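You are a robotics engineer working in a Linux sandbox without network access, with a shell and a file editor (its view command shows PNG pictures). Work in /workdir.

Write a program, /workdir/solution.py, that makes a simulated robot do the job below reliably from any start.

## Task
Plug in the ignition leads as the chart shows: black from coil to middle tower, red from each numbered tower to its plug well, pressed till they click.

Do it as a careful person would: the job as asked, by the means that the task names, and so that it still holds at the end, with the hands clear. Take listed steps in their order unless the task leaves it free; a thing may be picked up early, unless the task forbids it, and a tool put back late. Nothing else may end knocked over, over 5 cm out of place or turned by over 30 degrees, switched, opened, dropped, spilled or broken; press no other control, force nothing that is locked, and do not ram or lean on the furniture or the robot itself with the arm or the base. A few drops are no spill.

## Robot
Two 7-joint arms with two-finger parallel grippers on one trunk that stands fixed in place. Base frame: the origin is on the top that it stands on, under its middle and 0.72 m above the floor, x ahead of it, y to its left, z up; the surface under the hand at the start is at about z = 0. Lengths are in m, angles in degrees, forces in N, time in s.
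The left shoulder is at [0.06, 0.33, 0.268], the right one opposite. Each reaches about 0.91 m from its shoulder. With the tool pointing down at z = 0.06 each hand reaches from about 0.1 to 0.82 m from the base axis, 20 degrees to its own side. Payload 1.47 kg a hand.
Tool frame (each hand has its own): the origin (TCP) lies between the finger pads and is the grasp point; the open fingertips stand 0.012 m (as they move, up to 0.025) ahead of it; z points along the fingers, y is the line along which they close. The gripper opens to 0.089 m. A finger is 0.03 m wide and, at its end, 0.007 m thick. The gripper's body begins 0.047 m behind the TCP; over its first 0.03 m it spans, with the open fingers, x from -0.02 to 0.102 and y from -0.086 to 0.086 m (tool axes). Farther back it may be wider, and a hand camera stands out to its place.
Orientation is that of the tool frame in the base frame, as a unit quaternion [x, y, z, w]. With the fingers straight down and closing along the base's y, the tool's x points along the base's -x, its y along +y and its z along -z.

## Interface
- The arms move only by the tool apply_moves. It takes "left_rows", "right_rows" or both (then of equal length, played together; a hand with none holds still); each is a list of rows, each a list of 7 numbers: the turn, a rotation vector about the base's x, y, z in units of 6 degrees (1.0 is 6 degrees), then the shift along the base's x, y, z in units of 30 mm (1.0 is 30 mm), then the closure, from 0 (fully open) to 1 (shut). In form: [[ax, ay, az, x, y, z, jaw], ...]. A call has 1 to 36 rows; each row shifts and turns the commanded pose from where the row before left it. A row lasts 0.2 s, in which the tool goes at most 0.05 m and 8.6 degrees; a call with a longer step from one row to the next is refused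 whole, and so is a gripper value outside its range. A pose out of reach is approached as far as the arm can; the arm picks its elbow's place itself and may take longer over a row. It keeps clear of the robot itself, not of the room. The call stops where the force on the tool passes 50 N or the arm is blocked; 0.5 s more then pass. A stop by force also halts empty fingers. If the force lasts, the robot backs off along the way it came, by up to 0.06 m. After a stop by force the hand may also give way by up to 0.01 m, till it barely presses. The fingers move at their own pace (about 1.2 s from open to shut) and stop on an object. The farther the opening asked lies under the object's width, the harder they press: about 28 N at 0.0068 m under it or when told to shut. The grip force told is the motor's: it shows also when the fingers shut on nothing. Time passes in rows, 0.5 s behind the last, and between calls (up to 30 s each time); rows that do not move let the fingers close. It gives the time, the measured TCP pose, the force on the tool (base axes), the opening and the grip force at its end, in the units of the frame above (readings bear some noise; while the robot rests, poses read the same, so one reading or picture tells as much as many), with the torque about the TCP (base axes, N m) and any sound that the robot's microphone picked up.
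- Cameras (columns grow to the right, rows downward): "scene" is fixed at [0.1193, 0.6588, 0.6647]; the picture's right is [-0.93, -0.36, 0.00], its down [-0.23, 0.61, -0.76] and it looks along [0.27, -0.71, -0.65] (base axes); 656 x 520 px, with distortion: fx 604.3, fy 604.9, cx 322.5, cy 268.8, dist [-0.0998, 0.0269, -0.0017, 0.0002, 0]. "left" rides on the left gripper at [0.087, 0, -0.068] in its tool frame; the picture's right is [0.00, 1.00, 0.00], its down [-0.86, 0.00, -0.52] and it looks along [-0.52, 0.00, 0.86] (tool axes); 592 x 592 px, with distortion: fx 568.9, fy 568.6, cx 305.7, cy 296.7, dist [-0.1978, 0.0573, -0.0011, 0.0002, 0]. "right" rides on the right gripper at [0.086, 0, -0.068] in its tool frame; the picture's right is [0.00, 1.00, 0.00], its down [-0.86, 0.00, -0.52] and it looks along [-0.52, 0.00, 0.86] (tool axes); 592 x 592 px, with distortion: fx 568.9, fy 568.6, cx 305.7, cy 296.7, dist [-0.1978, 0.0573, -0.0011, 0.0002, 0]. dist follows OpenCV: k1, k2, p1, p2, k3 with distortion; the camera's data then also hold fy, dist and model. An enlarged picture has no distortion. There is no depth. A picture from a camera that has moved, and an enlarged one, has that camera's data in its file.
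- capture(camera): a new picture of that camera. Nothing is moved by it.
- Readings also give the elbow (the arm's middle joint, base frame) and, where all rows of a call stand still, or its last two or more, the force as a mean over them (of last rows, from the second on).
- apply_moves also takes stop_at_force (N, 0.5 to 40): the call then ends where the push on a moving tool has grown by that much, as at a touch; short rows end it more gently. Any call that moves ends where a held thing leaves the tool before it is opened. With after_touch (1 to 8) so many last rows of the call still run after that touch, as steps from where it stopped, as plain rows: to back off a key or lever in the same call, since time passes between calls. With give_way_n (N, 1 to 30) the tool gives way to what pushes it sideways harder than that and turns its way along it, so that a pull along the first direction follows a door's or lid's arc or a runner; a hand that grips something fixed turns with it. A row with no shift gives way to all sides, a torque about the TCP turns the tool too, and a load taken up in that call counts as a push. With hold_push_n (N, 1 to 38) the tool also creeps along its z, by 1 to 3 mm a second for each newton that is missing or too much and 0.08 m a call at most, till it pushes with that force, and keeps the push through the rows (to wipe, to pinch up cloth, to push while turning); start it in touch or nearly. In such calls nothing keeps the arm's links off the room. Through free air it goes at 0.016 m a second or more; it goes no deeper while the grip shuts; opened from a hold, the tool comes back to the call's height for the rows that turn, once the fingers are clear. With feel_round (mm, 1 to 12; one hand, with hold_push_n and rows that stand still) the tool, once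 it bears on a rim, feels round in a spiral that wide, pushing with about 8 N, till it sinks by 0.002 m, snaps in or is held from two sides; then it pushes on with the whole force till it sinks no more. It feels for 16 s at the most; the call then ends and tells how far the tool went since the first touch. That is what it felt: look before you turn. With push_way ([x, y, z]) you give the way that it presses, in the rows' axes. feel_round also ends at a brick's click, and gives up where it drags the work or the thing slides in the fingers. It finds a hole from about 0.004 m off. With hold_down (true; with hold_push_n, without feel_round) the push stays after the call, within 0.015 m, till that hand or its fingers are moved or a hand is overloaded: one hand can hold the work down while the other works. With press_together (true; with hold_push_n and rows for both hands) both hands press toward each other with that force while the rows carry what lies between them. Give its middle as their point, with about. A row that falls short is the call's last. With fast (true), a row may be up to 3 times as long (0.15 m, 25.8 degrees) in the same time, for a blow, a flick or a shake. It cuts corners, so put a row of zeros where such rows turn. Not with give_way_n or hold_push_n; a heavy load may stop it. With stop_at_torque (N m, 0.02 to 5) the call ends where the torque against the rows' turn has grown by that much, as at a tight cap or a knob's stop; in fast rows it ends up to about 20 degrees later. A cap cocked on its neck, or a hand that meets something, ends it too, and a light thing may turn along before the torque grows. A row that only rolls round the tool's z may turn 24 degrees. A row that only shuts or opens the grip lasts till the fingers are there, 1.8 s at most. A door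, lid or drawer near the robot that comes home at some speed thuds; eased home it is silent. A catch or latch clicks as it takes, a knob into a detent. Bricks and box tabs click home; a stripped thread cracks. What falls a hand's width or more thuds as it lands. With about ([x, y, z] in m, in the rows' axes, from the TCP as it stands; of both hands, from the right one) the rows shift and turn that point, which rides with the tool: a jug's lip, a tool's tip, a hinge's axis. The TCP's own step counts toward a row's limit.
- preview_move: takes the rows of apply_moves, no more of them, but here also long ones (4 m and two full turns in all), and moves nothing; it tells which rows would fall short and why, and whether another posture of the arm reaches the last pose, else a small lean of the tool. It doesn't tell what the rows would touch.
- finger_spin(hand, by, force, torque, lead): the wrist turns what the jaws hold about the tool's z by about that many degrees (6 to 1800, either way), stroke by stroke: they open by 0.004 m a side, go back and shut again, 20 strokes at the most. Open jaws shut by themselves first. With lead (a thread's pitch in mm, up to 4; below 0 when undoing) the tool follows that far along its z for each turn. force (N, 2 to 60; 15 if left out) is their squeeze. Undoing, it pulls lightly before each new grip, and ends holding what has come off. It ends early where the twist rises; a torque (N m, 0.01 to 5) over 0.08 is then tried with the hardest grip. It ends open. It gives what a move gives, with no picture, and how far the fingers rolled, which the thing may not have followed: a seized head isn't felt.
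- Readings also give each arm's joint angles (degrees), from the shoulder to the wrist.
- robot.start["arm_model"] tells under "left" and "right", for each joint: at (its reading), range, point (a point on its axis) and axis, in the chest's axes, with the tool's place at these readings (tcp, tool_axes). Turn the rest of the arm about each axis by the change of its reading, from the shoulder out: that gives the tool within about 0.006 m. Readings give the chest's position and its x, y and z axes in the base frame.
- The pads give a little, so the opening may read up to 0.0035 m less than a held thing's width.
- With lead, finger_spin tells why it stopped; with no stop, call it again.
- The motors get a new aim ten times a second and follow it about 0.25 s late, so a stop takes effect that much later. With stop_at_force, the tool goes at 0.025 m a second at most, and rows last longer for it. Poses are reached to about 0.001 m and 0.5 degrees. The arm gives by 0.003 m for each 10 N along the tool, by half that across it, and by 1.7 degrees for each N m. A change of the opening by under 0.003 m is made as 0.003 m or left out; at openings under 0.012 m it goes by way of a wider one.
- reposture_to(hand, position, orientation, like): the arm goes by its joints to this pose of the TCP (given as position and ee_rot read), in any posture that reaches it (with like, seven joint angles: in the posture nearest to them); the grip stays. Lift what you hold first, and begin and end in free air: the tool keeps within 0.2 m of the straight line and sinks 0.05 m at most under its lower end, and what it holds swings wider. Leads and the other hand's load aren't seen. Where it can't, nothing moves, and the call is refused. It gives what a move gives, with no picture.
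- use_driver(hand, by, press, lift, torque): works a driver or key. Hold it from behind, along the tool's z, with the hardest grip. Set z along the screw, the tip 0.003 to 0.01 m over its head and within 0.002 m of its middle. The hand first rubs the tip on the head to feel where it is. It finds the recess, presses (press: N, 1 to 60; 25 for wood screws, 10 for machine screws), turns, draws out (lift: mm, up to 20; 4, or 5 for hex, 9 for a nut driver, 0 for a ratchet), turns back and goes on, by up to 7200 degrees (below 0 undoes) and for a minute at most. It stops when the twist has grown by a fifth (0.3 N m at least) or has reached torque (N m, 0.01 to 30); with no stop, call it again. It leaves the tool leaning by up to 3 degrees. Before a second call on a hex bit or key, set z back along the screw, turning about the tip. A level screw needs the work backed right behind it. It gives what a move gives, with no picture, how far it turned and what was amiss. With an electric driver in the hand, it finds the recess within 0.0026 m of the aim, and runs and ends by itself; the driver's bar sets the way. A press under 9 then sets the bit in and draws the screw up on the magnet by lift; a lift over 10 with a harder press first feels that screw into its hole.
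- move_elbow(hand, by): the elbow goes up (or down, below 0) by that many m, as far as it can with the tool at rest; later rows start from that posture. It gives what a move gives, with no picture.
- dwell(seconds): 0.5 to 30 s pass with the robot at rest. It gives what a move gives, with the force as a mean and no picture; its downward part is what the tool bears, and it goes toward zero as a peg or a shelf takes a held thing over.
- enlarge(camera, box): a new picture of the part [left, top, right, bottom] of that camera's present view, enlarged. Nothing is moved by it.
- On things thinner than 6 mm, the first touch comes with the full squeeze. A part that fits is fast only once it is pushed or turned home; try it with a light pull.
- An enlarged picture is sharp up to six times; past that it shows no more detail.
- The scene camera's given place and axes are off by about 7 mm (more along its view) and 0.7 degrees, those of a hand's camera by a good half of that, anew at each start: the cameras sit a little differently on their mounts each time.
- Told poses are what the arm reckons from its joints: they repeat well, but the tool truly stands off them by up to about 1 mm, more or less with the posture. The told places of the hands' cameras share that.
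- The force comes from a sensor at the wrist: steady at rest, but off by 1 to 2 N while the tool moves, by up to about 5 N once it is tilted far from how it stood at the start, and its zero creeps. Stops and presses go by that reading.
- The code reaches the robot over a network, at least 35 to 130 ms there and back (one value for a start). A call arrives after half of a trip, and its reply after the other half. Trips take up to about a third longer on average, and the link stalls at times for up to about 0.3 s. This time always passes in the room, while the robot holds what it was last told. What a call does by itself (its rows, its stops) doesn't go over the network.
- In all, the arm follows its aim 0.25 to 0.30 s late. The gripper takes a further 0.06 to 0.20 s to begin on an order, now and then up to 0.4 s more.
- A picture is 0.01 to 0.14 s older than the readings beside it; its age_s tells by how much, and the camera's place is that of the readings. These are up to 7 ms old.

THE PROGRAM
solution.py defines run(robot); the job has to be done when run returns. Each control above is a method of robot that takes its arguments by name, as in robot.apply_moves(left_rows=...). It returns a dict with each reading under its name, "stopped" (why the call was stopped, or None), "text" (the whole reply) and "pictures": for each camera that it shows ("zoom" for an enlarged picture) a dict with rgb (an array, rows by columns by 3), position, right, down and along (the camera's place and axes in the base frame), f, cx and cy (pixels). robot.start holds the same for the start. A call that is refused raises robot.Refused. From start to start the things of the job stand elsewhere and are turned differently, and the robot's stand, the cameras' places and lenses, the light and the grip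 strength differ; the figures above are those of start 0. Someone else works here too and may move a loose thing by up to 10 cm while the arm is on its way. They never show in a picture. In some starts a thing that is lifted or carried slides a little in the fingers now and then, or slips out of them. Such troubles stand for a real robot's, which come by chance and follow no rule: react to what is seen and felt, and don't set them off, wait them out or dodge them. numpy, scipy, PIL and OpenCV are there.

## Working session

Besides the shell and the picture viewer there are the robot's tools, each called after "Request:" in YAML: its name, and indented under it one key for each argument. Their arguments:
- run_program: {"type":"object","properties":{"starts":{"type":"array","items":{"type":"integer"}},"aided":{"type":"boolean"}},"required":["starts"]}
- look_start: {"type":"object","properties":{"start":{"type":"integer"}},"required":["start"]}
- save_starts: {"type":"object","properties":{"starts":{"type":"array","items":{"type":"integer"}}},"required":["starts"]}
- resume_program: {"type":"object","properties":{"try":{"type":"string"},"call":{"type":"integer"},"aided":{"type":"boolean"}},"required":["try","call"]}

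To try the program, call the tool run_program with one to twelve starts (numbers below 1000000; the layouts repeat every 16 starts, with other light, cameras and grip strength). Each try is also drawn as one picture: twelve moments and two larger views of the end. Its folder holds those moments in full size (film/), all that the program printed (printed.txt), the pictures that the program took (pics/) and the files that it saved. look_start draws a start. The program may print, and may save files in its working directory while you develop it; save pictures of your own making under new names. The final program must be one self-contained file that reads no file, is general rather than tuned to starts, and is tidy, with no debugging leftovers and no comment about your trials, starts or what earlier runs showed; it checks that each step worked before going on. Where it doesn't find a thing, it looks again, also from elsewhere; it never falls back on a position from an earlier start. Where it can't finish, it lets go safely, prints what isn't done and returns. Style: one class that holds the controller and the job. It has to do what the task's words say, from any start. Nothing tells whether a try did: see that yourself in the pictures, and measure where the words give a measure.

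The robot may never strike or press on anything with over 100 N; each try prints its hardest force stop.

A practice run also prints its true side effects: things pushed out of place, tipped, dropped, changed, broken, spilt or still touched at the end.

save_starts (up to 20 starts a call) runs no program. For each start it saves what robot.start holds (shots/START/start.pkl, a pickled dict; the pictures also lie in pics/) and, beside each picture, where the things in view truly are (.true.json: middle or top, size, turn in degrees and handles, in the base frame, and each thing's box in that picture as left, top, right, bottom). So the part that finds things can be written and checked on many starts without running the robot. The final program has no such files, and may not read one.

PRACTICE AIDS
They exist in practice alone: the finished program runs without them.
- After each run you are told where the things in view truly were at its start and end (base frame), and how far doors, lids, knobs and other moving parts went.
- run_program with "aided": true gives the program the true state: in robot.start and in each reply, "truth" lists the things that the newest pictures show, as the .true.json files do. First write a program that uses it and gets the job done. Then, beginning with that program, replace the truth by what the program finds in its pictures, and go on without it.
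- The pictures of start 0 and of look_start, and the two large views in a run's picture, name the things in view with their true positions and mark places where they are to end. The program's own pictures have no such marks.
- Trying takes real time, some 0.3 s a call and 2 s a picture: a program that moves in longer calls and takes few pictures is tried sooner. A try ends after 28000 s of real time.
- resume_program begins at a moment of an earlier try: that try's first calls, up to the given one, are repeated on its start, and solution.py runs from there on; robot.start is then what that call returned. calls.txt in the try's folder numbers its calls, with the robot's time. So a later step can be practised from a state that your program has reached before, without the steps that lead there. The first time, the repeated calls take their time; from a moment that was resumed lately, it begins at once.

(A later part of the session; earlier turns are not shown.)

Request:
run_program:
  starts: [1,3,5,6]
  aided: true

```text
start 1: the program ran to its end; ended at 662 s after 392 calls; force stops 0; side effects: none; picture: runs/014_start1/film.png
truly, at the start (base frame, m): coil lead middle [0.193, 0.043, 0.005]; short lead boot middle [0.183, 0.182, 0.009], turned 15.0 degrees; short lead boot middle [0.203, -0.097, 0.009], turned -178.0 degrees; spark plug lead middle [0.27, 0.118, 0.005]; short lead boot middle [0.287, 0.302, 0.009], turned 172.0 degrees; long lead boot middle [0.235, -0.071, 0.009], turned -14.0 degrees; spark plug lead middle [0.265, 0.058, 0.011]; short lead boot middle [0.193, 0.228, 0.009], turned 23.0 degrees; long lead boot middle [0.325, -0.125, 0.009], turned -163.0 degrees; spark plug lead middle [0.339, 0.032, 0.005];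 short lead boot middle [0.33, 0.217, 0.009], turned 4.0 degrees; long lead boot middle [0.348, -0.16, 0.009], turned -175.0 degrees; ignition chart middle [0.609, 0.076, 0.133], turned -83.0 degrees; ignition rig middle [0.425, -0.013, 0.046], turned -86.0 degrees; fuse box lid middle [0.361, -0.523, 0.03], turned -87.0 degrees; main fuse middle [0.244, -0.484, 0.006], turned -87.0 degrees
truly, at the end (base frame, m): coil lead middle [0.429, 0.093, 0.177]; short lead boot middle [0.415, 0.147, 0.104], turned -55.0 degrees; short lead boot middle [0.422, 0.048, 0.102], turned -121.0 degrees; spark plug lead middle [0.435, -0.048, 0.162]; short lead boot middle [0.434, 0.075, 0.098], turned -23.0 degrees; long lead boot middle [0.435, -0.168, 0.063], turned -139.0 degrees; spark plug lead middle [0.43, -0.05, 0.18]; short lead boot middle [0.437, 0.024, 0.098], turned -132.0 degrees; long lead boot middle [0.432, -0.118, 0.063], turned 9.0 degrees; spark plug lead middle [0.417, -0.022, 0.181]; short lead boot middle [0.392, 0.047, 0.098], turned 6.0 degrees; long lead boot middle [0.429, -0.068, 0.064], turned 173.0 degrees; ignition rig middle [0.425, -0.013, 0.046], turned -86.0 degrees
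Setback: the left hand has no hold on its boot.
All leads are plugged in.
plugged 8 real 984 s

start 3: the program ran to its end; ended at 566 s after 330 calls; force stops 0; side effects: none; picture: runs/014_start3/film.png
truly, at the start (base frame, m): coil lead middle [0.148, 0.074, 0.005]; short lead boot middle [0.162, -0.064, 0.009], turned -176.0 degrees; spark plug lead middle [0.2, 0.028, 0.005]; long lead boot middle [0.182, -0.164, 0.009], turned 177.0 degrees; spark plug lead middle [0.261, 0.126, 0.005]; long lead boot middle [0.246, -0.067, 0.009], turned 178.0 degrees; spark plug lead middle [0.317, 0.006, 0.005]; short lead boot middle [0.327, 0.19, 0.009], turned -2.0 degrees; long lead boot middle [0.306, -0.187, 0.009], turned 179.0 degrees; ignition rig middle [0.415, 0.022, 0.046], turned -92.0 degrees; ignition chart middle [0.597, 0.042, 0.133], turned -91.0 degrees; fuse box lid middle [0.297, -0.496, 0.03], turned -91.0 degrees
truly, at the end (base frame, m): coil lead middle [0.482, -0.064, 0.175]; short lead boot middle [0.465, -0.012, 0.104], turned -30.0 degrees; short lead boot middle [0.468, -0.111, 0.102], turned -124.0 degrees; spark plug lead middle [0.477, -0.223, 0.177]; short lead boot middle [0.483, -0.137, 0.098], turned 68.0 degrees; long lead boot middle [0.472, -0.278, 0.063], turned -168.0 degrees; spark plug lead middle [0.483, -0.211, 0.164]; short lead boot middle [0.481, -0.086, 0.1], turned -9.0 degrees; long lead boot middle [0.473, -0.327, 0.064], turned -139.0 degrees; spark plug lead middle [0.425, -0.332, 0.12]; short lead boot middle [0.378, -0.454, 0.019], turned -85.0 degrees; long lead boot middle [0.47, -0.228, 0.064], turned -167.0 degrees; ignition rig middle [0.469, -0.172, 0.046], turned -88.0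 degrees
Setback: the right arm did not get to its place.
Setback: the left hand has no hold on its boot.
"solution.py", line 1158, in next_step
    self.take_hanging(empty[0], lead)
    ~~~~~~~~~~~~~~~~~^^^^^^^^^^^^^^^^
  File "solution.py", line 1263, in g
    try: o=f(s,*a,**k)
           ~^^^^^^^^^^
  File "solution.py", line 888, in take_hanging
    self.hanging = cable_balls(self.held_boot(holder), boot, kind, 0.03)
                               ~~~~~~~~~~~~~~^^^^^^^^
  File "solution.py", line 729, in held_boot
    return Record(kind=boot.kind, place=place + axes @ boot.place, axis=axes @ boot.axis)
                       ^^^^^^^^^
AttributeError: 'NoneType' object has no attribute 'kind'

plugged 7 real 850 s

start 5: the program ran to its end; ended at 612 s after 366 calls; force stops 0; side effects: none; picture: runs/014_start5/film.png
truly, at the start (base frame, m): coil lead middle [0.199, 0.078, 0.005]; short lead boot middle [0.198, 0.218, 0.009], turned 9.0 degrees; short lead boot middle [0.201, -0.061, 0.009], turned 178.0 degrees; spark plug lead middle [0.223, -0.014, 0.005]; short lead boot middle [0.27, 0.165, 0.009], turned 5.0 degrees; long lead boot middle [0.17, -0.199, 0.009], turned 168.0 degrees; spark plug lead middle [0.272, 0.067, 0.005]; short lead boot middle [0.301, 0.249, 0.009], turned 172.0 degrees; long lead boot middle [0.218, -0.118, 0.009], turned -22.0 degrees; spark plug lead middle [0.316, -0.038, 0.005]; short lead boot middle [0.378, 0.136, 0.009], turned -9.0 degrees; long lead boot middle [0.243, -0.216, 0.009], turned -31.0 degrees; ignition rig middle [0.452, -0.039, 0.046], turned -95.0 degrees; ignition chart middle [0.629, 0.017, 0.133], turned -94.0 degrees
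truly, at the end (base frame, m): coil lead middle [0.474, 0.067, 0.176]; short lead boot middle [0.465, 0.121, 0.104], turned -64.0 degrees; short lead boot middle [0.458, 0.022, 0.102], turned -126.0 degrees; spark plug lead middle [0.453, -0.083, 0.179]; short lead boot middle [0.469, -0.004, 0.098], turned 34.0 degrees; long lead boot middle [0.443, -0.144, 0.063], turned 154.0 degrees; spark plug lead middle [0.461, -0.076, 0.163]; short lead boot middle [0.473, 0.047, 0.098], turned -33.0 degrees; long lead boot middle [0.439, -0.193, 0.064], turned -147.0 degrees; spark plug lead middle [0.44, -0.046, 0.182]; short lead boot middle [0.428, 0.025, 0.099], turned -33.0 degrees; long lead boot middle [0.447, -0.094, 0.064], turned -172.0 degrees; ignition rig middle [0.452, -0.039, 0.046], turned -95.0 degrees
Setback: the left arm did not get to its place.
All leads are plugged in.
plugged 8 real 922 s

start 6: the program ran to its end; ended at 622 s after 356 calls; force stops 0; side effects: none; picture: runs/014_start6/film.png
truly, at the start (base frame, m): coil lead middle [0.279, 0.097, 0.032]; short lead boot middle [0.153, 0.149, 0.009], turned 45.0 degrees; short lead boot middle [0.397, 0.046, 0.083], turned -177.0 degrees; spark plug lead middle [0.176, -0.047, 0.01]; short lead boot middle [0.126, 0.13, 0.008], turned -167.0 degrees; long lead boot middle [0.259, -0.22, 0.009], turned 28.0 degrees; spark plug lead middle [0.274, -0.029, 0.005]; short lead boot middle [0.243, 0.153, 0.009], turned 11.0 degrees; long lead boot middle [0.306, -0.219, 0.009], turned -168.0 degrees; spark plug lead middle [0.323, -0.02, 0.005]; short lead boot middle [0.29, 0.161, 0.009], turned 11.0 degrees; long lead boot middle [0.356, -0.211, 0.009], turned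 -168.0 degrees; ignition chart middle [0.598, 0.057, 0.133], turned -81.0 degrees; ignition rig middle [0.414, 0.023, 0.046], turned -85.0 degrees
truly, at the end (base frame, m): coil lead middle [0.42, 0.13, 0.175]; short lead boot middle [0.401, 0.183, 0.104], turned -47.0 degrees; short lead boot middle [0.41, 0.085, 0.102], turned -119.0 degrees; spark plug lead middle [0.399, 0.018, 0.181]; short lead boot middle [0.378, 0.083, 0.098], turned -68.0 degrees; long lead boot middle [0.418, -0.032, 0.063], turned -87.0 degrees; spark plug lead middle [0.429, -0.011, 0.161]; short lead boot middle [0.421, 0.112, 0.098], turned 8.0 degrees; long lead boot middle [0.427, -0.131, 0.063], turned -134.0 degrees; spark plug lead middle [0.423, -0.02, 0.179]; short lead boot middle [0.425, 0.06, 0.098], turned 44.0 degrees; long lead boot middle [0.422, -0.082, 0.063], turned 176.0 degrees; ignition rig middle [0.414, 0.023, 0.046], turned -85.0 degrees
All leads are plugged in.
plugged 8 real 924 s
```

```bash
cd /workdir; ./ev.sh '014*'
```

```text
== 014_start1
<0 > find_rig> 
23:pick L R |59:mid click |77:coil click 
93:pick L R |135:w3 feel click |154:t3 click 
170:pick R L 205:REF[-8,-54,63,168,82,27,145.]carry 206:REF[-22,-35,81,156,138,0,95.]carry |208:w2 click |233:t2 ERR[-1.1 0.2 -2.1] grip[0.6, 0.7, 0.9]/13.6 stall click 
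268:pick L (0,0,-18) <291 left ['let_go'] ['heard: thud']> <292 TROUBLE the left hand has no hold on its boot take_hanging> 
292:pick spot_rig off None L R |332:w1 click 349:REF[9,-47,54,171,116,21,89.]carry 350:REF[1,-41,65,165,133,14,80.]carry |354:t1 click <372 > check_sockets>
== 014_start3
<0 > find_rig> 
23:pick R L (30,0,0) |61:mid click |79:coil click 
95:pick R L (30,0,0) |133:w3 click |158:t3 click 
176:pick R L (30,0,0) |211:w2 click 231:REF[62,5,13,146,97,-40,124.]carry 232:REF[15,5,50,116,142,-44,104.]carry 233:REF[65,38,4,97,131,-70,135.]carry |237:t2 click 
259:pick R (0,0,4) L |296:w1 click 314:REF[7,-60,81,168,46,18,-145.]park <316 right ['park'] ['stopped (left hand): the held thing left the tool; the commanded pose is now the measured one']> <316 TROUBLE the right arm did not get to its place plug/bring_to_socket/park> <317 right ['park'] ['heard: thud']> <320 TROUBLE the left hand has no hold on its boot plug/bring_to_socket/carry> 
AttributeError: 'NoneType' object has no attribute 'kind'
== 014_start5
<0 > find_rig> 
21:pick L R |61:mid click |81:coil click 
97:pick L R |138:w3 click |161:t3 click 
180:pick L R |222:w2 grip[4.2, 0.3, 0.2]/-0.9 click 245:REF[38,20,33,120,113,-46,111.]carry |249:t2 click 266:REF[82,55,-17,63,147,-81,116.]REFUSED reposture_to left [ 82. 55. -17. 63. 147. -81. 116.] it found no way there; nothing moved park <267 left ['park'] ['left hand out of reach, approached as far as the arm can: row 3 (row 3: the arm would meet the other arm; sho> <267 TROUBLE the left arm did not get to its place park> 
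267:pick R L |308:w1 click |331:t1 feel click <347 > check_sockets>
== 014_start6
<0 > find_rig> 
22:pick L R |57:mid click |79:coil click 
96:pick R L (30,0,0) |138:w3 click |160:t3 click 
177:pick L R |214:w2 click 235:REF[57,-1,22,152,103,-39,130.]carry |241:t2 click 
259:pick R L |297:w1 click 317:REF[47,-33,-11,171,-93,12,-85.]carry |321:t1 click <339 > check_sockets>
```

View /workdir/runs/014_start3/film.png

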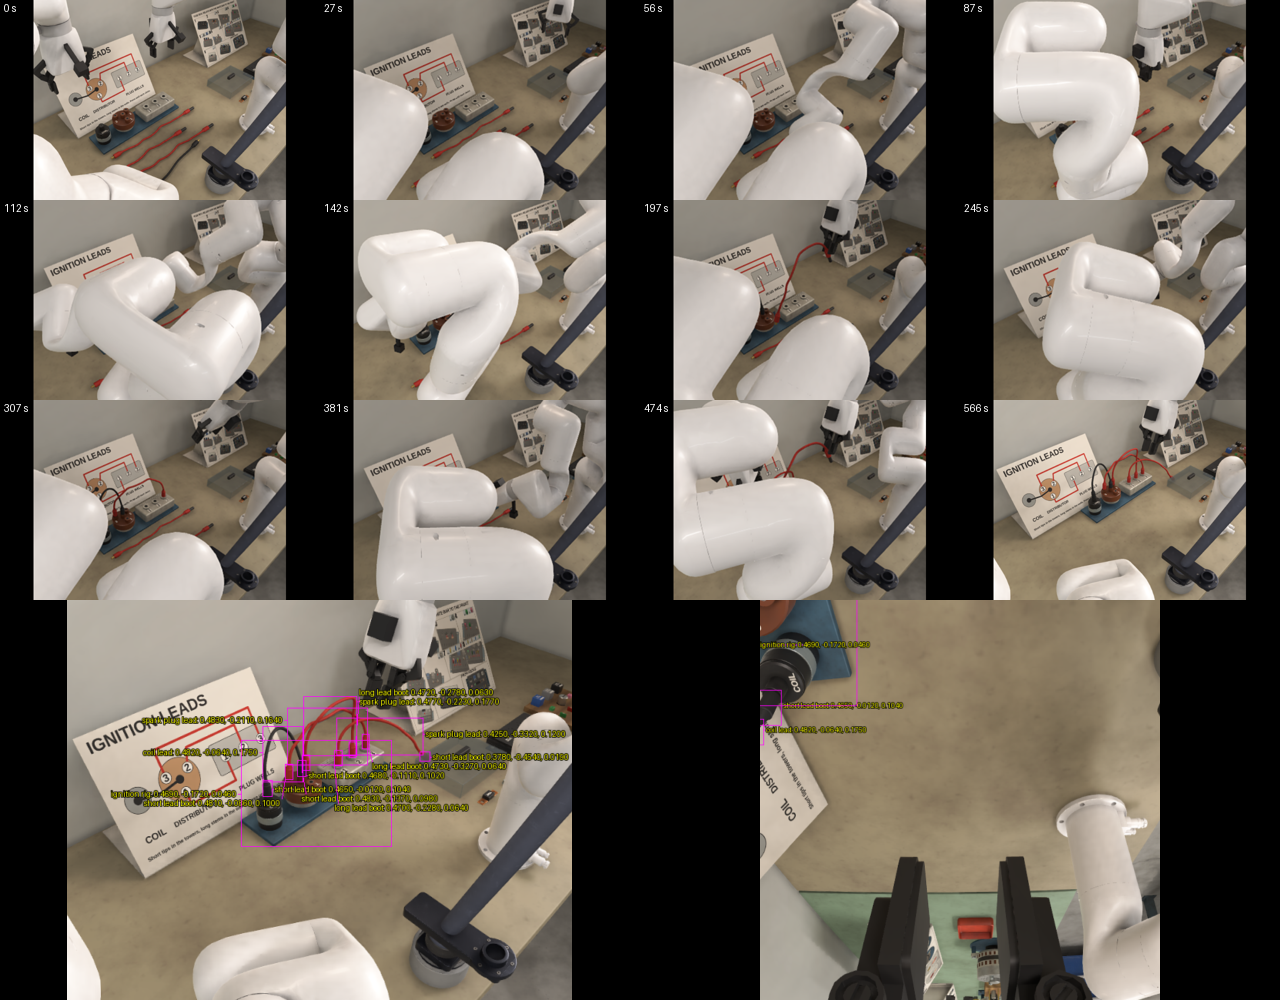

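```bash
cd /workdir && cat src/00_head.py src/10_motion.py
```

```text
"""Plug in the ignition leads: black from the coil to the middle tower, red from each tower to its well.

One hand lifts a lead by a boot and holds it up, the other takes the boot that hangs free, and each
then presses its boot into its socket. The hands lean by 45 degrees against the boots, so that a
boot taken off the table can stand upright without a change of grip.

A boot's place is the middle of its shoulder (the face that seats on a socket), and its axis points
to its tip. The rig's frame has x from the coil to the wells and y toward the chart.
"""
from types import SimpleNamespace as Record

import cv2
import numpy as np
from scipy.optimize import least_squares
from scipy.spatial.transform import Rotation

HANDS = ("left", "right")
OTHER = {"left": "right", "right": "left"}
SIDE = {"left": 1, "right": -1}
UP = np.array([0.0, 0.0, 1.0])

# The hand, in its tool frame.
FULL_OPENING = 0.0888
CAMERA_PLACE = np.array([0.0865, 0.0, -0.0677])
CAMERA_LOOK = np.array([-0.517, 0.0, 0.856])
HAND_BALLS = np.array([  # x, y, z, radius; the fingers come first
    [0, 0.016, 0.004, 0.012], [0, -0.016, 0.004, 0.012],
    [0, 0.03, -0.025, 0.016], [0, -0.03, -0.025, 0.016],
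    [0, 0.052, -0.047, 0.013], [0, -0.052, -0.047, 0.013],
    [0, 0.025, -0.07, 0.03], [0, -0.025, -0.07, 0.03],
    [0, 0.02, -0.105, 0.035], [0, -0.02, -0.105, 0.035],
    [-0.04, 0, -0.098, 0.024], [0.093, 0, -0.083, 0.021], [0.06, 0, -0.108, 0.012],
    [0, 0, -0.14, 0.05], [0, 0, -0.195, 0.052], [0, 0, -0.25, 0.06]])
FINGER_CORNERS = np.array([  # y counts from the pad
    [x, y, z] for x in (-0.015, 0.015)
    for y, z in ((0, 0.025), (0.008, 0.025), (0.015, 0.011), (0.035, -0.022), (0, -0.022))])
GRIP = Record(place=np.array([0.007, 0.0, 0.0354]), axis=np.array([1.0, 0.0, 1.0]) / np.sqrt(2))
GRIP_BACK = 0.0235  # from the shoulder to the middle of the grip
GRIP_SIDE = np.array([1.0, 0.0, -1.0]) / np.sqrt(2)  # from a held boot toward the hand

# The boots.
BODY_RADIUS = 0.0085
CONE_PROFILE = ((-0.0285, 0.0063), (-0.033, 0.005), (-0.039, 0.0035))
KINDS = {  # a lead that is held by one boot, tilted by showing_tilt, lets the other hang lower by its sag
    "black": Record(body="dark", tip="brass", tip_length=0.013, tip_radius=0.004,
                    lead_length=0.305, showing_tilt=45, sag=0.07),
    "short": Record(body="red", tip="brass", tip_length=0.013, tip_radius=0.004,
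                    lead_length=0.395, showing_tilt=25, sag=0.17),
    "long": Record(body="red", tip="dark", tip_length=0.030, tip_radius=0.0058,
                   lead_length=0.395, showing_tilt=25, sag=0.17)}
CONTRAST = np.array([[0.25, 0.25, 0.25], [1, -1, 0], [0, 1.5, -1.5]], np.float32).T
LEAST_SCORE = 0.52

# The sockets' mouths in the rig's frame, the headings of the fingers that keep the hand clear of
# the boots that are in before, and the headings along which an empty hand can watch.
SOCKETS = {
    "coil": Record(place=(-0.160, 0.0, 0.093), kind="black", headings=(30, 10, 60), watch=(120, 100, 135)),
    "middle tower": Record(place=(-0.062, 0.0, 0.091), kind="black", headings=(150, 170, 110), watch=(60, 75, 45)),
    "tower 1": Record(place=(-0.062, -0.030, 0.087), kind="short", headings=(60, 90, 40), watch=(150, 135, 160)),
    "tower 2": Record(place=(-0.036, 0.015, 0.087), kind="short", headings=(130, 120), watch=(198, 190, 184)),
    "tower 3": Record(place=(-0.088, 0.015, 0.087), kind="short", headings=(65,), watch=(192, 185, 115)),
    "well 1": Record(place=(0.055, 0.0, 0.0605), kind="long", headings=(100, 80), watch=(35, 20, 50)),
    "well 2": Record(place=(0.105, 0.0, 0.0605), kind="long", headings=(100, 75), watch=(35, 20, 50)),
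    "well 3": Record(place=(0.155, 0.0, 0.0605), kind="long", headings=(130, 155, 90), watch=(35, 20, 50))}
LEADS = ({"left": "coil", "right": "middle tower"}, {"left": "tower 3", "right": "well 3"},
         {"left": "tower 2", "right": "well 2"}, {"left": "tower 1", "right": "well 1"})
WAITING = ((35, 15), (30, 48), (50, 32))  # from the waiting left hand: the right socket's bearing; its own heading
HOVER = 0.011
STRICTLY, LOOSELY, FREELY = (0, 1), (14, 3), (28, 5)  # play in degrees, least number of stops
ANY_WAY = -np.inf
MOST_SETBACKS = 8
RIG_VIEWS = ((0, 0.3, -110, -25), (-0.05, 0.22, -175, -20), (-0.09, 0.2, -65, 15))  # along, distance, heading, lean
LOOKOUTS = ((0.29, 0.17, 0.5), (0.23, 0.24, 0.4), (0.27, 0.12, 0.4), (0.38, 0.26, 0.5))  # x, y, camera height
RIG_BASE = ((0, 0, 0), (0.2, 0.055, 0.012))

GRID_STEP = 0.003
TABLE_GRID = np.stack(np.meshgrid(np.arange(0, 0.75, GRID_STEP), np.arange(-0.54, 0.54, GRID_STEP), 0), -1)[:, :, 0]


def unit(v):
    v = np.asarray(v, float)
    return v / np.maximum(np.linalg.norm(v, axis=-1, keepdims=True), 1e-12)


def turn(axis, degrees):
    return Rotation.from_rotvec(unit(axis) * degrees, degrees=True).as_matrix()


def turn_between(start, end):
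    """The rotation vector, in degrees and base axes, that takes one orientation to another."""
    return Rotation.from_matrix(end @ np.swapaxes(start, -1, -2)).as_rotvec(degrees=True)


def pose_between(start, end, share):
    spin = Rotation.from_rotvec(share * turn_between(start[1], end[1]), degrees=True)
    return start[0] + share * (end[0] - start[0]), spin.as_matrix() @ start[1]


def frame_of(axis, side):
    across = unit(np.cross(side, axis))
    return np.column_stack([axis, across, np.cross(axis, across)])


def heading_of(v):
    return np.degrees(np.arctan2(v[1], v[0]))


def leaning(heading, lean):
    """Tool axes with the fingers swung up from straight down toward a heading, the camera behind."""
    return turn(UP, heading) @ turn((0, 1, 0), -lean) @ np.diag([-1.0, 1.0, -1.0])


def box_distance(points, middle, half):
    out = np.abs(points - middle) - half
    return np.linalg.norm(np.maximum(out, 0), axis=-1) + np.minimum(out.max(-1), 0)


def rig_parts_distance(local):
    """How far points in the rig's frame are from the plug cover, the coil and the distributor."""
    gaps = [box_distance(local, (0.105, 0, 0), (0.083, 0.038, 0.06))]
    for x, radius, top in ((-0.16, 0.028, 0.075), (-0.16, 0.01, 0.092), (-0.062, 0.045, 0.086)):
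        gaps.append(np.maximum(np.hypot(local[..., 0] - x, local[..., 1]) - radius, local[..., 2] - top))
    return np.min(gaps, 0)


def cable_balls(first, second, kind, radius):
    """Balls along the bow that a lead makes between its two boots."""
    share = np.linspace(0, 1, 30)[:, None]
    for reach in np.arange(0.02, 0.4, 0.01):
        points = ((1 - share) ** 2 * ((1 + 2 * share) * first.place - 3 * share * reach * first.axis)
                  + share ** 2 * ((3 - 2 * share) * second.place - 3 * (1 - share) * reach * second.axis))
        if np.linalg.norm(np.diff(points, axis=0), axis=1).sum() > KINDS[kind].lead_length:
            break
    return np.c_[points, np.full(len(points), radius)]


def ramp(x, low, high):
    return np.clip((x - low) / (high - low), 0, 1)


def read_pixels(image, pixels):
    """The image at any array of pixel positions; zero outside it."""
    count = pixels.size // 2
    rows = np.resize(np.clip(pixels, -9, 9999).astype(np.float32), (count // 512 + 1, 512, 2))
    values = cv2.remap(image, rows, None, cv2.INTER_LINEAR).reshape(-1, *image.shape[2:])
    return values[:count].reshape(pixels.shape[:-1] + image.shape[2:])


class LeadFitter:
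    """The controller and the job. A step that fails raises RuntimeError, and the job takes stock."""

    def __init__(self, robot):
        self.robot = robot
        self.reading = robot.start
        self.random = np.random.default_rng(0)
        self.arms = {hand: self.read_arm(hand) for hand in HANDS}
        self.jaw = {hand: 0.0 for hand in HANDS}
        self.held = {hand: None for hand in HANDS}
        self.mount = {hand: np.zeros(6) for hand in HANDS}
        self.table_colour = {}
        self.rig = None
        self.rig_is_sure = False
        self.setbacks = 0
        self.dead_ends = 0
        self.waiting = WAITING[0]
        self.heading = {}
        self.plugged = set()
        self.hanging = np.zeros((0, 4))
        self.tried = []

    # ------------------------------------------------------------------ straight moves

    def pose(self, hand):
        return (np.array(self.reading[hand + "_position"]),
                Rotation.from_quat(self.reading[hand + "_ee_rot"]).as_matrix())

    def joints(self, hand):
        return np.radians(self.reading[hand + "_joint angles"])

    def force(self, hand):
        return np.array(self.reading[hand + "_wrist_force"])

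    def shift(self, hand, by, spin=(0, 0, 0), pace=0.03, **options):
        """Shift and turn the commanded pose, by at most `pace` metres a row."""
        by, spin = np.asarray(by, float), np.asarray(spin, float)
        count = int(np.clip(np.ceil(max(np.linalg.norm(by) / pace, np.linalg.norm(spin) / 7)), 1, 36))
        row = [*(spin / count / 6).tolist(), *(by / count / 0.03).tolist(), self.jaw[hand]]
        self.reading = self.robot.apply_moves(**{hand + "_rows": [row] * count}, **options)
        return not self.reading["stopped"]

    def go_straight(self, hand, place, axes, **options):
        """Move in a line; tells whether the hand got there."""
        now, now_axes = self.pose(hand)
        self.shift(hand, place - now, turn_between(now_axes, axes), **options)
        return self.is_at(hand, place, axes)

    def is_at(self, hand, place, axes, within=0.003):
        now, now_axes = self.pose(hand)
        return (np.linalg.norm(place - now) < within
                and np.linalg.norm(turn_between(now_axes, axes)) < 700 * within)

    def set_opening(self, hand, opening):
        jaw = float(1 - opening / FULL_OPENING)
        if jaw != self.jaw[hand]:
            self.jaw[hand] = jaw
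            self.shift(hand, (0, 0, 0))

    # ------------------------------------------------------------------ the arms and the room

    def read_arm(self, hand):
        start = self.robot.start
        model, chest = start["arm_model"][hand], np.array(start["chest axes"])
        points = np.array(model["point"] + [model["tcp"]]) @ chest + start["chest position"]
        axes = unit(np.array(model["axis"]) @ chest)
        low, high = np.radians(model["range"]).T
        return Record(zero=np.radians(model["at"]), low=low, high=high, points=points, axes=axes,
                      cross=np.array([np.cross(np.eye(3), axis) for axis in axes]),
                      tool=Rotation.from_matrix((np.array(model["tool_axes"]) @ chest).T).as_matrix())

    def forward(self, hand, postures):
        """For many postures: the TCP, the tool's axes, and each joint's point and axis."""
        arm = self.arms[hand]
        angles = (np.atleast_2d(postures) - arm.zero)[:, :, None, None]
        turns = np.eye(3) + np.sin(angles) * arm.cross + (1 - np.cos(angles)) * (arm.cross @ arm.cross)
        frame = np.tile(np.eye(3), (len(angles), 1, 1))
        point = np.tile(arm.points[0], (len(angles), 1))
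        points, axes = [], []
        for joint in range(7):
            points.append(point)
            axes.append(frame @ arm.axes[joint])
            frame = frame @ turns[:, joint]
            point = point + frame @ (arm.points[joint + 1] - arm.points[joint])
        return point, frame @ arm.tool, np.stack(points, 1), np.stack(axes, 1)

    def solve(self, hand, place, axes, seeds):
        """The postures that the seeds lead to at a pose, and how far each is from being singular."""
        arm, postures = self.arms[hand], seeds
        for _ in range(22):
            tcp, tool, points, joint_axes = self.forward(hand, postures)
            miss = np.hstack([place - tcp, 0.3 * np.radians(turn_between(tool, axes))])
            effect = np.concatenate([np.cross(joint_axes, tcp[:, None] - points), 0.3 * joint_axes], 2)
            normal = effect.transpose(0, 2, 1) @ effect
            step = (effect @ np.linalg.solve(normal + 1e-4 * np.eye(6), miss[..., None]))[..., 0]
            step /= np.maximum(1, np.abs(step).max(1, keepdims=True) / 0.6)
            postures = np.clip(postures + step, arm.low + 0.08, arm.high - 0.08)
        there = np.linalg.norm(miss, axis=1) < 1e-3
        return postures[there], np.sqrt(np.abs(np.linalg.eigvalsh(normal[there])[:, 0]))

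    def balls(self, hand, postures):
        """Balls that cover the hand, the forearm and the upper arm: their middles and radii."""
        tcp, tool, points, axes = self.forward(hand, postures)
        shoulder, elbow, wrist = points[:, 1], points[:, 3], points[:, 5]
        crook = wrist + axes[:, 4] * ((elbow - wrist) * axes[:, 4]).sum(1, keepdims=True)
        links = [wrist + share * (crook - wrist) for share in (0, 0.25, 0.5, 0.75)]
        links += [elbow, (elbow + shoulder) / 2]
        on_hand = tcp[:, None] + HAND_BALLS[:, :3] @ tool.transpose(0, 2, 1)
        return (np.concatenate([on_hand, np.stack(links, 1)], 1),
                np.r_[HAND_BALLS[:, 3], 0.075, 0.06, 0.06, 0.075, 0.09, 0.075])

    def room_distance(self, points):
        """How far points are from the table, the robot's mast, the rig, the chart and the wall."""
        gaps = [points[..., 2],
                box_distance(points, (-0.05, 0, 0), (0.11, 0.05, 0.13)),
                box_distance(points, (-0.1, 0, 0.5), (0.1, 0.03, 0.5))]
        if self.rig:
            local = (points - self.rig.place) @ self.rig.axes
            gaps += [box_distance(local, *RIG_BASE), rig_parts_distance(local),
                     np.maximum(0.44 - np.abs(local[..., 0]), local[..., 2] - 0.08)]
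            behind, height = local[..., 1] - 0.045, local[..., 2]
            gaps += [np.maximum(0.47 * height - 0.883 * behind, height - 0.27), 0.22 - behind]
        return np.min(gaps, 0)

    def clearance(self, hand, postures, things, margin=0.0):
        """Each posture's least gap to the robot itself and, beyond a margin, to the room and to
        `things` (balls)."""
        middles, radii = self.balls(hand, postures)
        gaps = [self.room_distance(middles) - radii - margin]
        for side in HANDS:
            offset = middles[:, :-4] - self.arms[side].points[0]
            offset[..., 2] = np.maximum(offset[..., 2], 0)
            gaps.append(np.linalg.norm(offset, axis=-1) - 0.064 - radii[:-4])
        gaps.append(np.linalg.norm(middles[:, -6:-2] - middles[:, 11:12], axis=-1) - 0.075)
        if len(things):
            square = ((middles ** 2).sum(-1)[..., None] - 2 * middles @ things[:, :3].T
                      + (things[:, :3] ** 2).sum(-1))
            gaps.append((np.sqrt(np.abs(square)) - things[:, 3]).min(-1) - radii - margin)
        return np.hstack(gaps).min(1)

    def other_arm(self, hand):
        middles, radii = self.balls(OTHER[hand], self.joints(OTHER[hand]))
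        return np.c_[middles[0], radii + 0.005]

    # ------------------------------------------------------------------ planned moves

    @staticmethod
    def stop(place, axes, things=(), margin=None, play=0.0):
        """A pose on a route, and what to keep off on the way there. With a `margin` the way may be any
        that keeps so far off; without, it is a line. The tool may stand about `play` degrees otherwise."""
        return Record(place=np.asarray(place, float), axes=axes, things=things, margin=margin, play=play)

    def postures_at(self, hand, stop, near):
        """Different postures that reach a stop clear of everything, and their discomfort."""
        arm = self.arms[hand]
        low = np.maximum(arm.low, np.radians([-90, -70, -120, 20, -175, -95, -175]))
        high = np.minimum(arm.high, np.radians([130, 70, 120, 175, 175, 130, 175]))
        seeds = np.vstack([near, self.random.uniform(low, high, (300, 7))])
        swings = Rotation.from_rotvec(self.random.normal(0, stop.play, (len(seeds), 3)), degrees=True)
        postures, ease = self.solve(hand, stop.place, swings.as_matrix() @ stop.axes, seeds)
        if not len(postures):
            return postures, ease
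        gap = self.clearance(hand, postures, stop.things)
        room = np.minimum(postures - arm.low, arm.high - postures)
        _, tool, points, _ = self.forward(hand, postures)
        elbow, swing = points[:, 3, 2], np.linalg.norm(turn_between(stop.axes, tool), axis=1)
        cost = (1.5 * ramp(room, 0.4, 0.08).sum(1) ** 2 + 2 * ramp(elbow, 0.52, 0.25)
                + ramp(ease, 0.08, 0.02) + 0.5 * ramp(gap, 0.03, 0) + (swing / 30) ** 2
                + ramp(np.abs(postures[:, [0, 2]]), 1.7, 3).sum(1) + ramp(postures[:, 3], 2.6, 3.1))
        chosen = []
        for index in np.argsort(cost):
            if gap[index] > 0 and (np.abs(postures[chosen] - postures[index]).max(1) > 0.15).all():
                chosen.append(index)
        return postures[chosen[:150]], cost[chosen[:150]]

    def keeps_line(self, hand, starts, ends):
        """For pairs of postures: whether turning the joints evenly keeps the tool near its line."""
        (first, first_axes), (last, last_axes) = self.forward(hand, starts)[:2], self.forward(hand, ends)[:2]
        good = np.abs(starts[:, None, :4] - ends[:, :4]).max(-1) < 1.2
        for share in (0.5, 0.25, 0.75):
            a, b = np.nonzero(good)
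            if len(a):
                tcp, tool = self.forward(hand, starts[a] + share * (ends[b] - starts[a]))[:2]
                off = tcp - first[a] - share * (last[b] - first[a])
                swing = turn_between(first_axes[a], tool) - share * turn_between(first_axes[a], last_axes[b])
                good[a, b] = ((np.linalg.norm(off, axis=1) < 0.02 + 0.2 * np.linalg.norm(last[b] - first[a], axis=1))
                              & (np.linalg.norm(swing, axis=1) < 18))
        return good

    def leg_is_clear(self, hand, start, end, stop):
        """Whether turning the joints evenly keeps the arm clear, by a margin that grows from both ends."""
        if stop.margin == ANY_WAY:
            return True
        postures = np.linspace(start, end, 4 + int(np.abs(end - start).max() / 0.08))
        tcp = self.forward(hand, postures)[0]
        from_ends = np.linalg.norm(tcp - tcp[[0, -1], None], axis=-1, keepdims=True).min(0)
        gap = self.clearance(hand, postures, stop.things, np.minimum(0.25 * from_ends, stop.margin or 0))
        return gap.min() >= min(0.0, gap[0] - 0.003)

    def plan(self, hand, stops, ahead=()):
        """The easiest chain of postures through the stops that leaves a way on through the stops
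        `ahead`, and its cost, or None."""
        count, stops = len(stops), [*stops, *ahead]
        layers, costs = [self.joints(hand)[None]], []
        weight = np.array([1, 1, 0.8, 0.8, 0.5, 0.6, 0.4])
        for stop in stops:
            postures, discomfort = self.postures_at(hand, stop, layers[-1])
            if not len(postures):
                return None
            travel = np.linalg.norm((layers[-1][:, None] - postures) * weight, axis=-1)
            effort = 0.5 * travel
            if stop.margin is None:
                effort = np.where(self.keeps_line(hand, layers[-1], postures), travel ** 2, np.inf)
            costs.append(effort + (0.3 if stop.play else 1) * discomfort)
            layers.append(postures)
        checked = set()
        for _ in range(250):
            total, back = np.zeros(1), []
            for cost in costs:
                back.append((total[:, None] + cost).argmin(0))
                total = (total[:, None] + cost).min(0)
            if not np.isfinite(total.min()):
                return None
            chain = [total.argmin()]
            for best in reversed(back):
                chain.insert(0, best[chain[0]])
            for leg, (a, b) in enumerate(zip(chain, chain[1:])):
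                if (leg, a, b) not in checked:
                    if not self.leg_is_clear(hand, layers[leg][a], layers[leg + 1][b], stops[leg]):
                        costs[leg][a, b] = np.inf
                        costs[leg][:, b] += 0.05
                        break
                    checked.add((leg, a, b))
            else:
                return Record(postures=[layer[i] for layer, i in zip(layers, chain)][1:count + 1], cost=total.min())
        return None

    def go_by_joints(self, hand, posture):
        start = self.joints(hand)
        count = int(np.ceil(np.abs((posture - start) / [1, 1, 1.2, 1.2, 2, 1.5, 2.8]).max() + 1e-6))
        for share in np.arange(1, count + 1) / count:
            target = start + share * (posture - start)
            (place,), (axes,) = self.forward(hand, target)[:2]
            try:
                self.reading = self.robot.reposture_to(
                    hand=hand, position=place.tolist(), like=np.degrees(target).tolist(),
                    orientation=Rotation.from_matrix(axes).as_quat().tolist())
            except self.robot.Refused:
                self.go_straight(hand, place, axes, pace=0.02)
            if not self.is_at(hand, place, axes, 0.015):
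                raise RuntimeError(f"the {hand} arm did not get to its place")

    def stops_along(self, poses, things, play, count):
        """Stops along the lines from each pose to the next, at least `count` a line. The poses
        themselves are to be met exactly."""
        stops = []
        for start, end in zip(poses, poses[1:]):
            length = max(np.linalg.norm(end[0] - start[0]) / 0.18, np.linalg.norm(turn_between(start[1], end[1])) / 50)
            steps = max(count, int(length) + 1)
            stops += [self.stop(*pose_between(start, end, share), things, play=play * (share < 1))
                      for share in np.arange(1, steps + 1) / steps]
        return stops

    def plan_travel(self, hand, place, axes, then=()):
        """Plan an empty hand's way to a pose, in a posture from which the stops `then` can follow."""
        things = self.things_near(hand)
        if not self.plan(hand, [self.stop(place, axes, things, ANY_WAY)], then):
            return None
        now, now_axes = self.pose(hand)
        back = now - 0.08 * now_axes[:, 2], now_axes
        rise = [*back[0][:2], max(now[2] + 0.05, 0.3)], now_axes
        above = [*(place - 0.08 * axes[:, 2])[:2], max(place[2] + 0.05, 0.3)], axes
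        aside = (0.33, 0.3 * SIDE[hand], 0.38), leaning(180, 0)
        for margin in (0.04, 0.01):
            for detour in ([], [back], [above], [rise, above], [rise, aside, above], [aside]):
                route = self.plan(hand, [self.stop(*pose, things, margin) for pose in (*detour, (place, axes))], then)
                if route:
                    return route
        return None

    def travel(self, hand, place, axes, then=()):
        """Take an empty hand to a pose; tells whether there was a way."""
        if self.is_at(hand, place, axes, 0.015):
            return True
        route = self.plan_travel(hand, place, axes, then)
        for posture in route.postures if route else ():
            self.go_by_joints(hand, posture)
        return bool(route)

    def things_near(self, hand):
        """Balls that cover the other arm and the leads that are off the table."""
        things = [self.other_arm(hand), self.hanging]
        for lead in LEADS:
            ends = [Record(place=self.socket(name), axis=-UP) for name in lead.values() if name in self.plugged]
            if len(ends) == 1 and self.held[OTHER[hand]]:
                ends.append(self.held_boot(OTHER[hand]))
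            if len(ends) == 2:
                things.append(cable_balls(*ends, SOCKETS[lead[hand]].kind, 0.01))
        return np.vstack(things)

    def park(self, hand):
        if not self.travel(hand, np.array([0.3, 0.45 * SIDE[hand], 0.3]), leaning(-110 * SIDE[hand], 10)):
            raise RuntimeError(f"the {hand} arm has no way aside")
```

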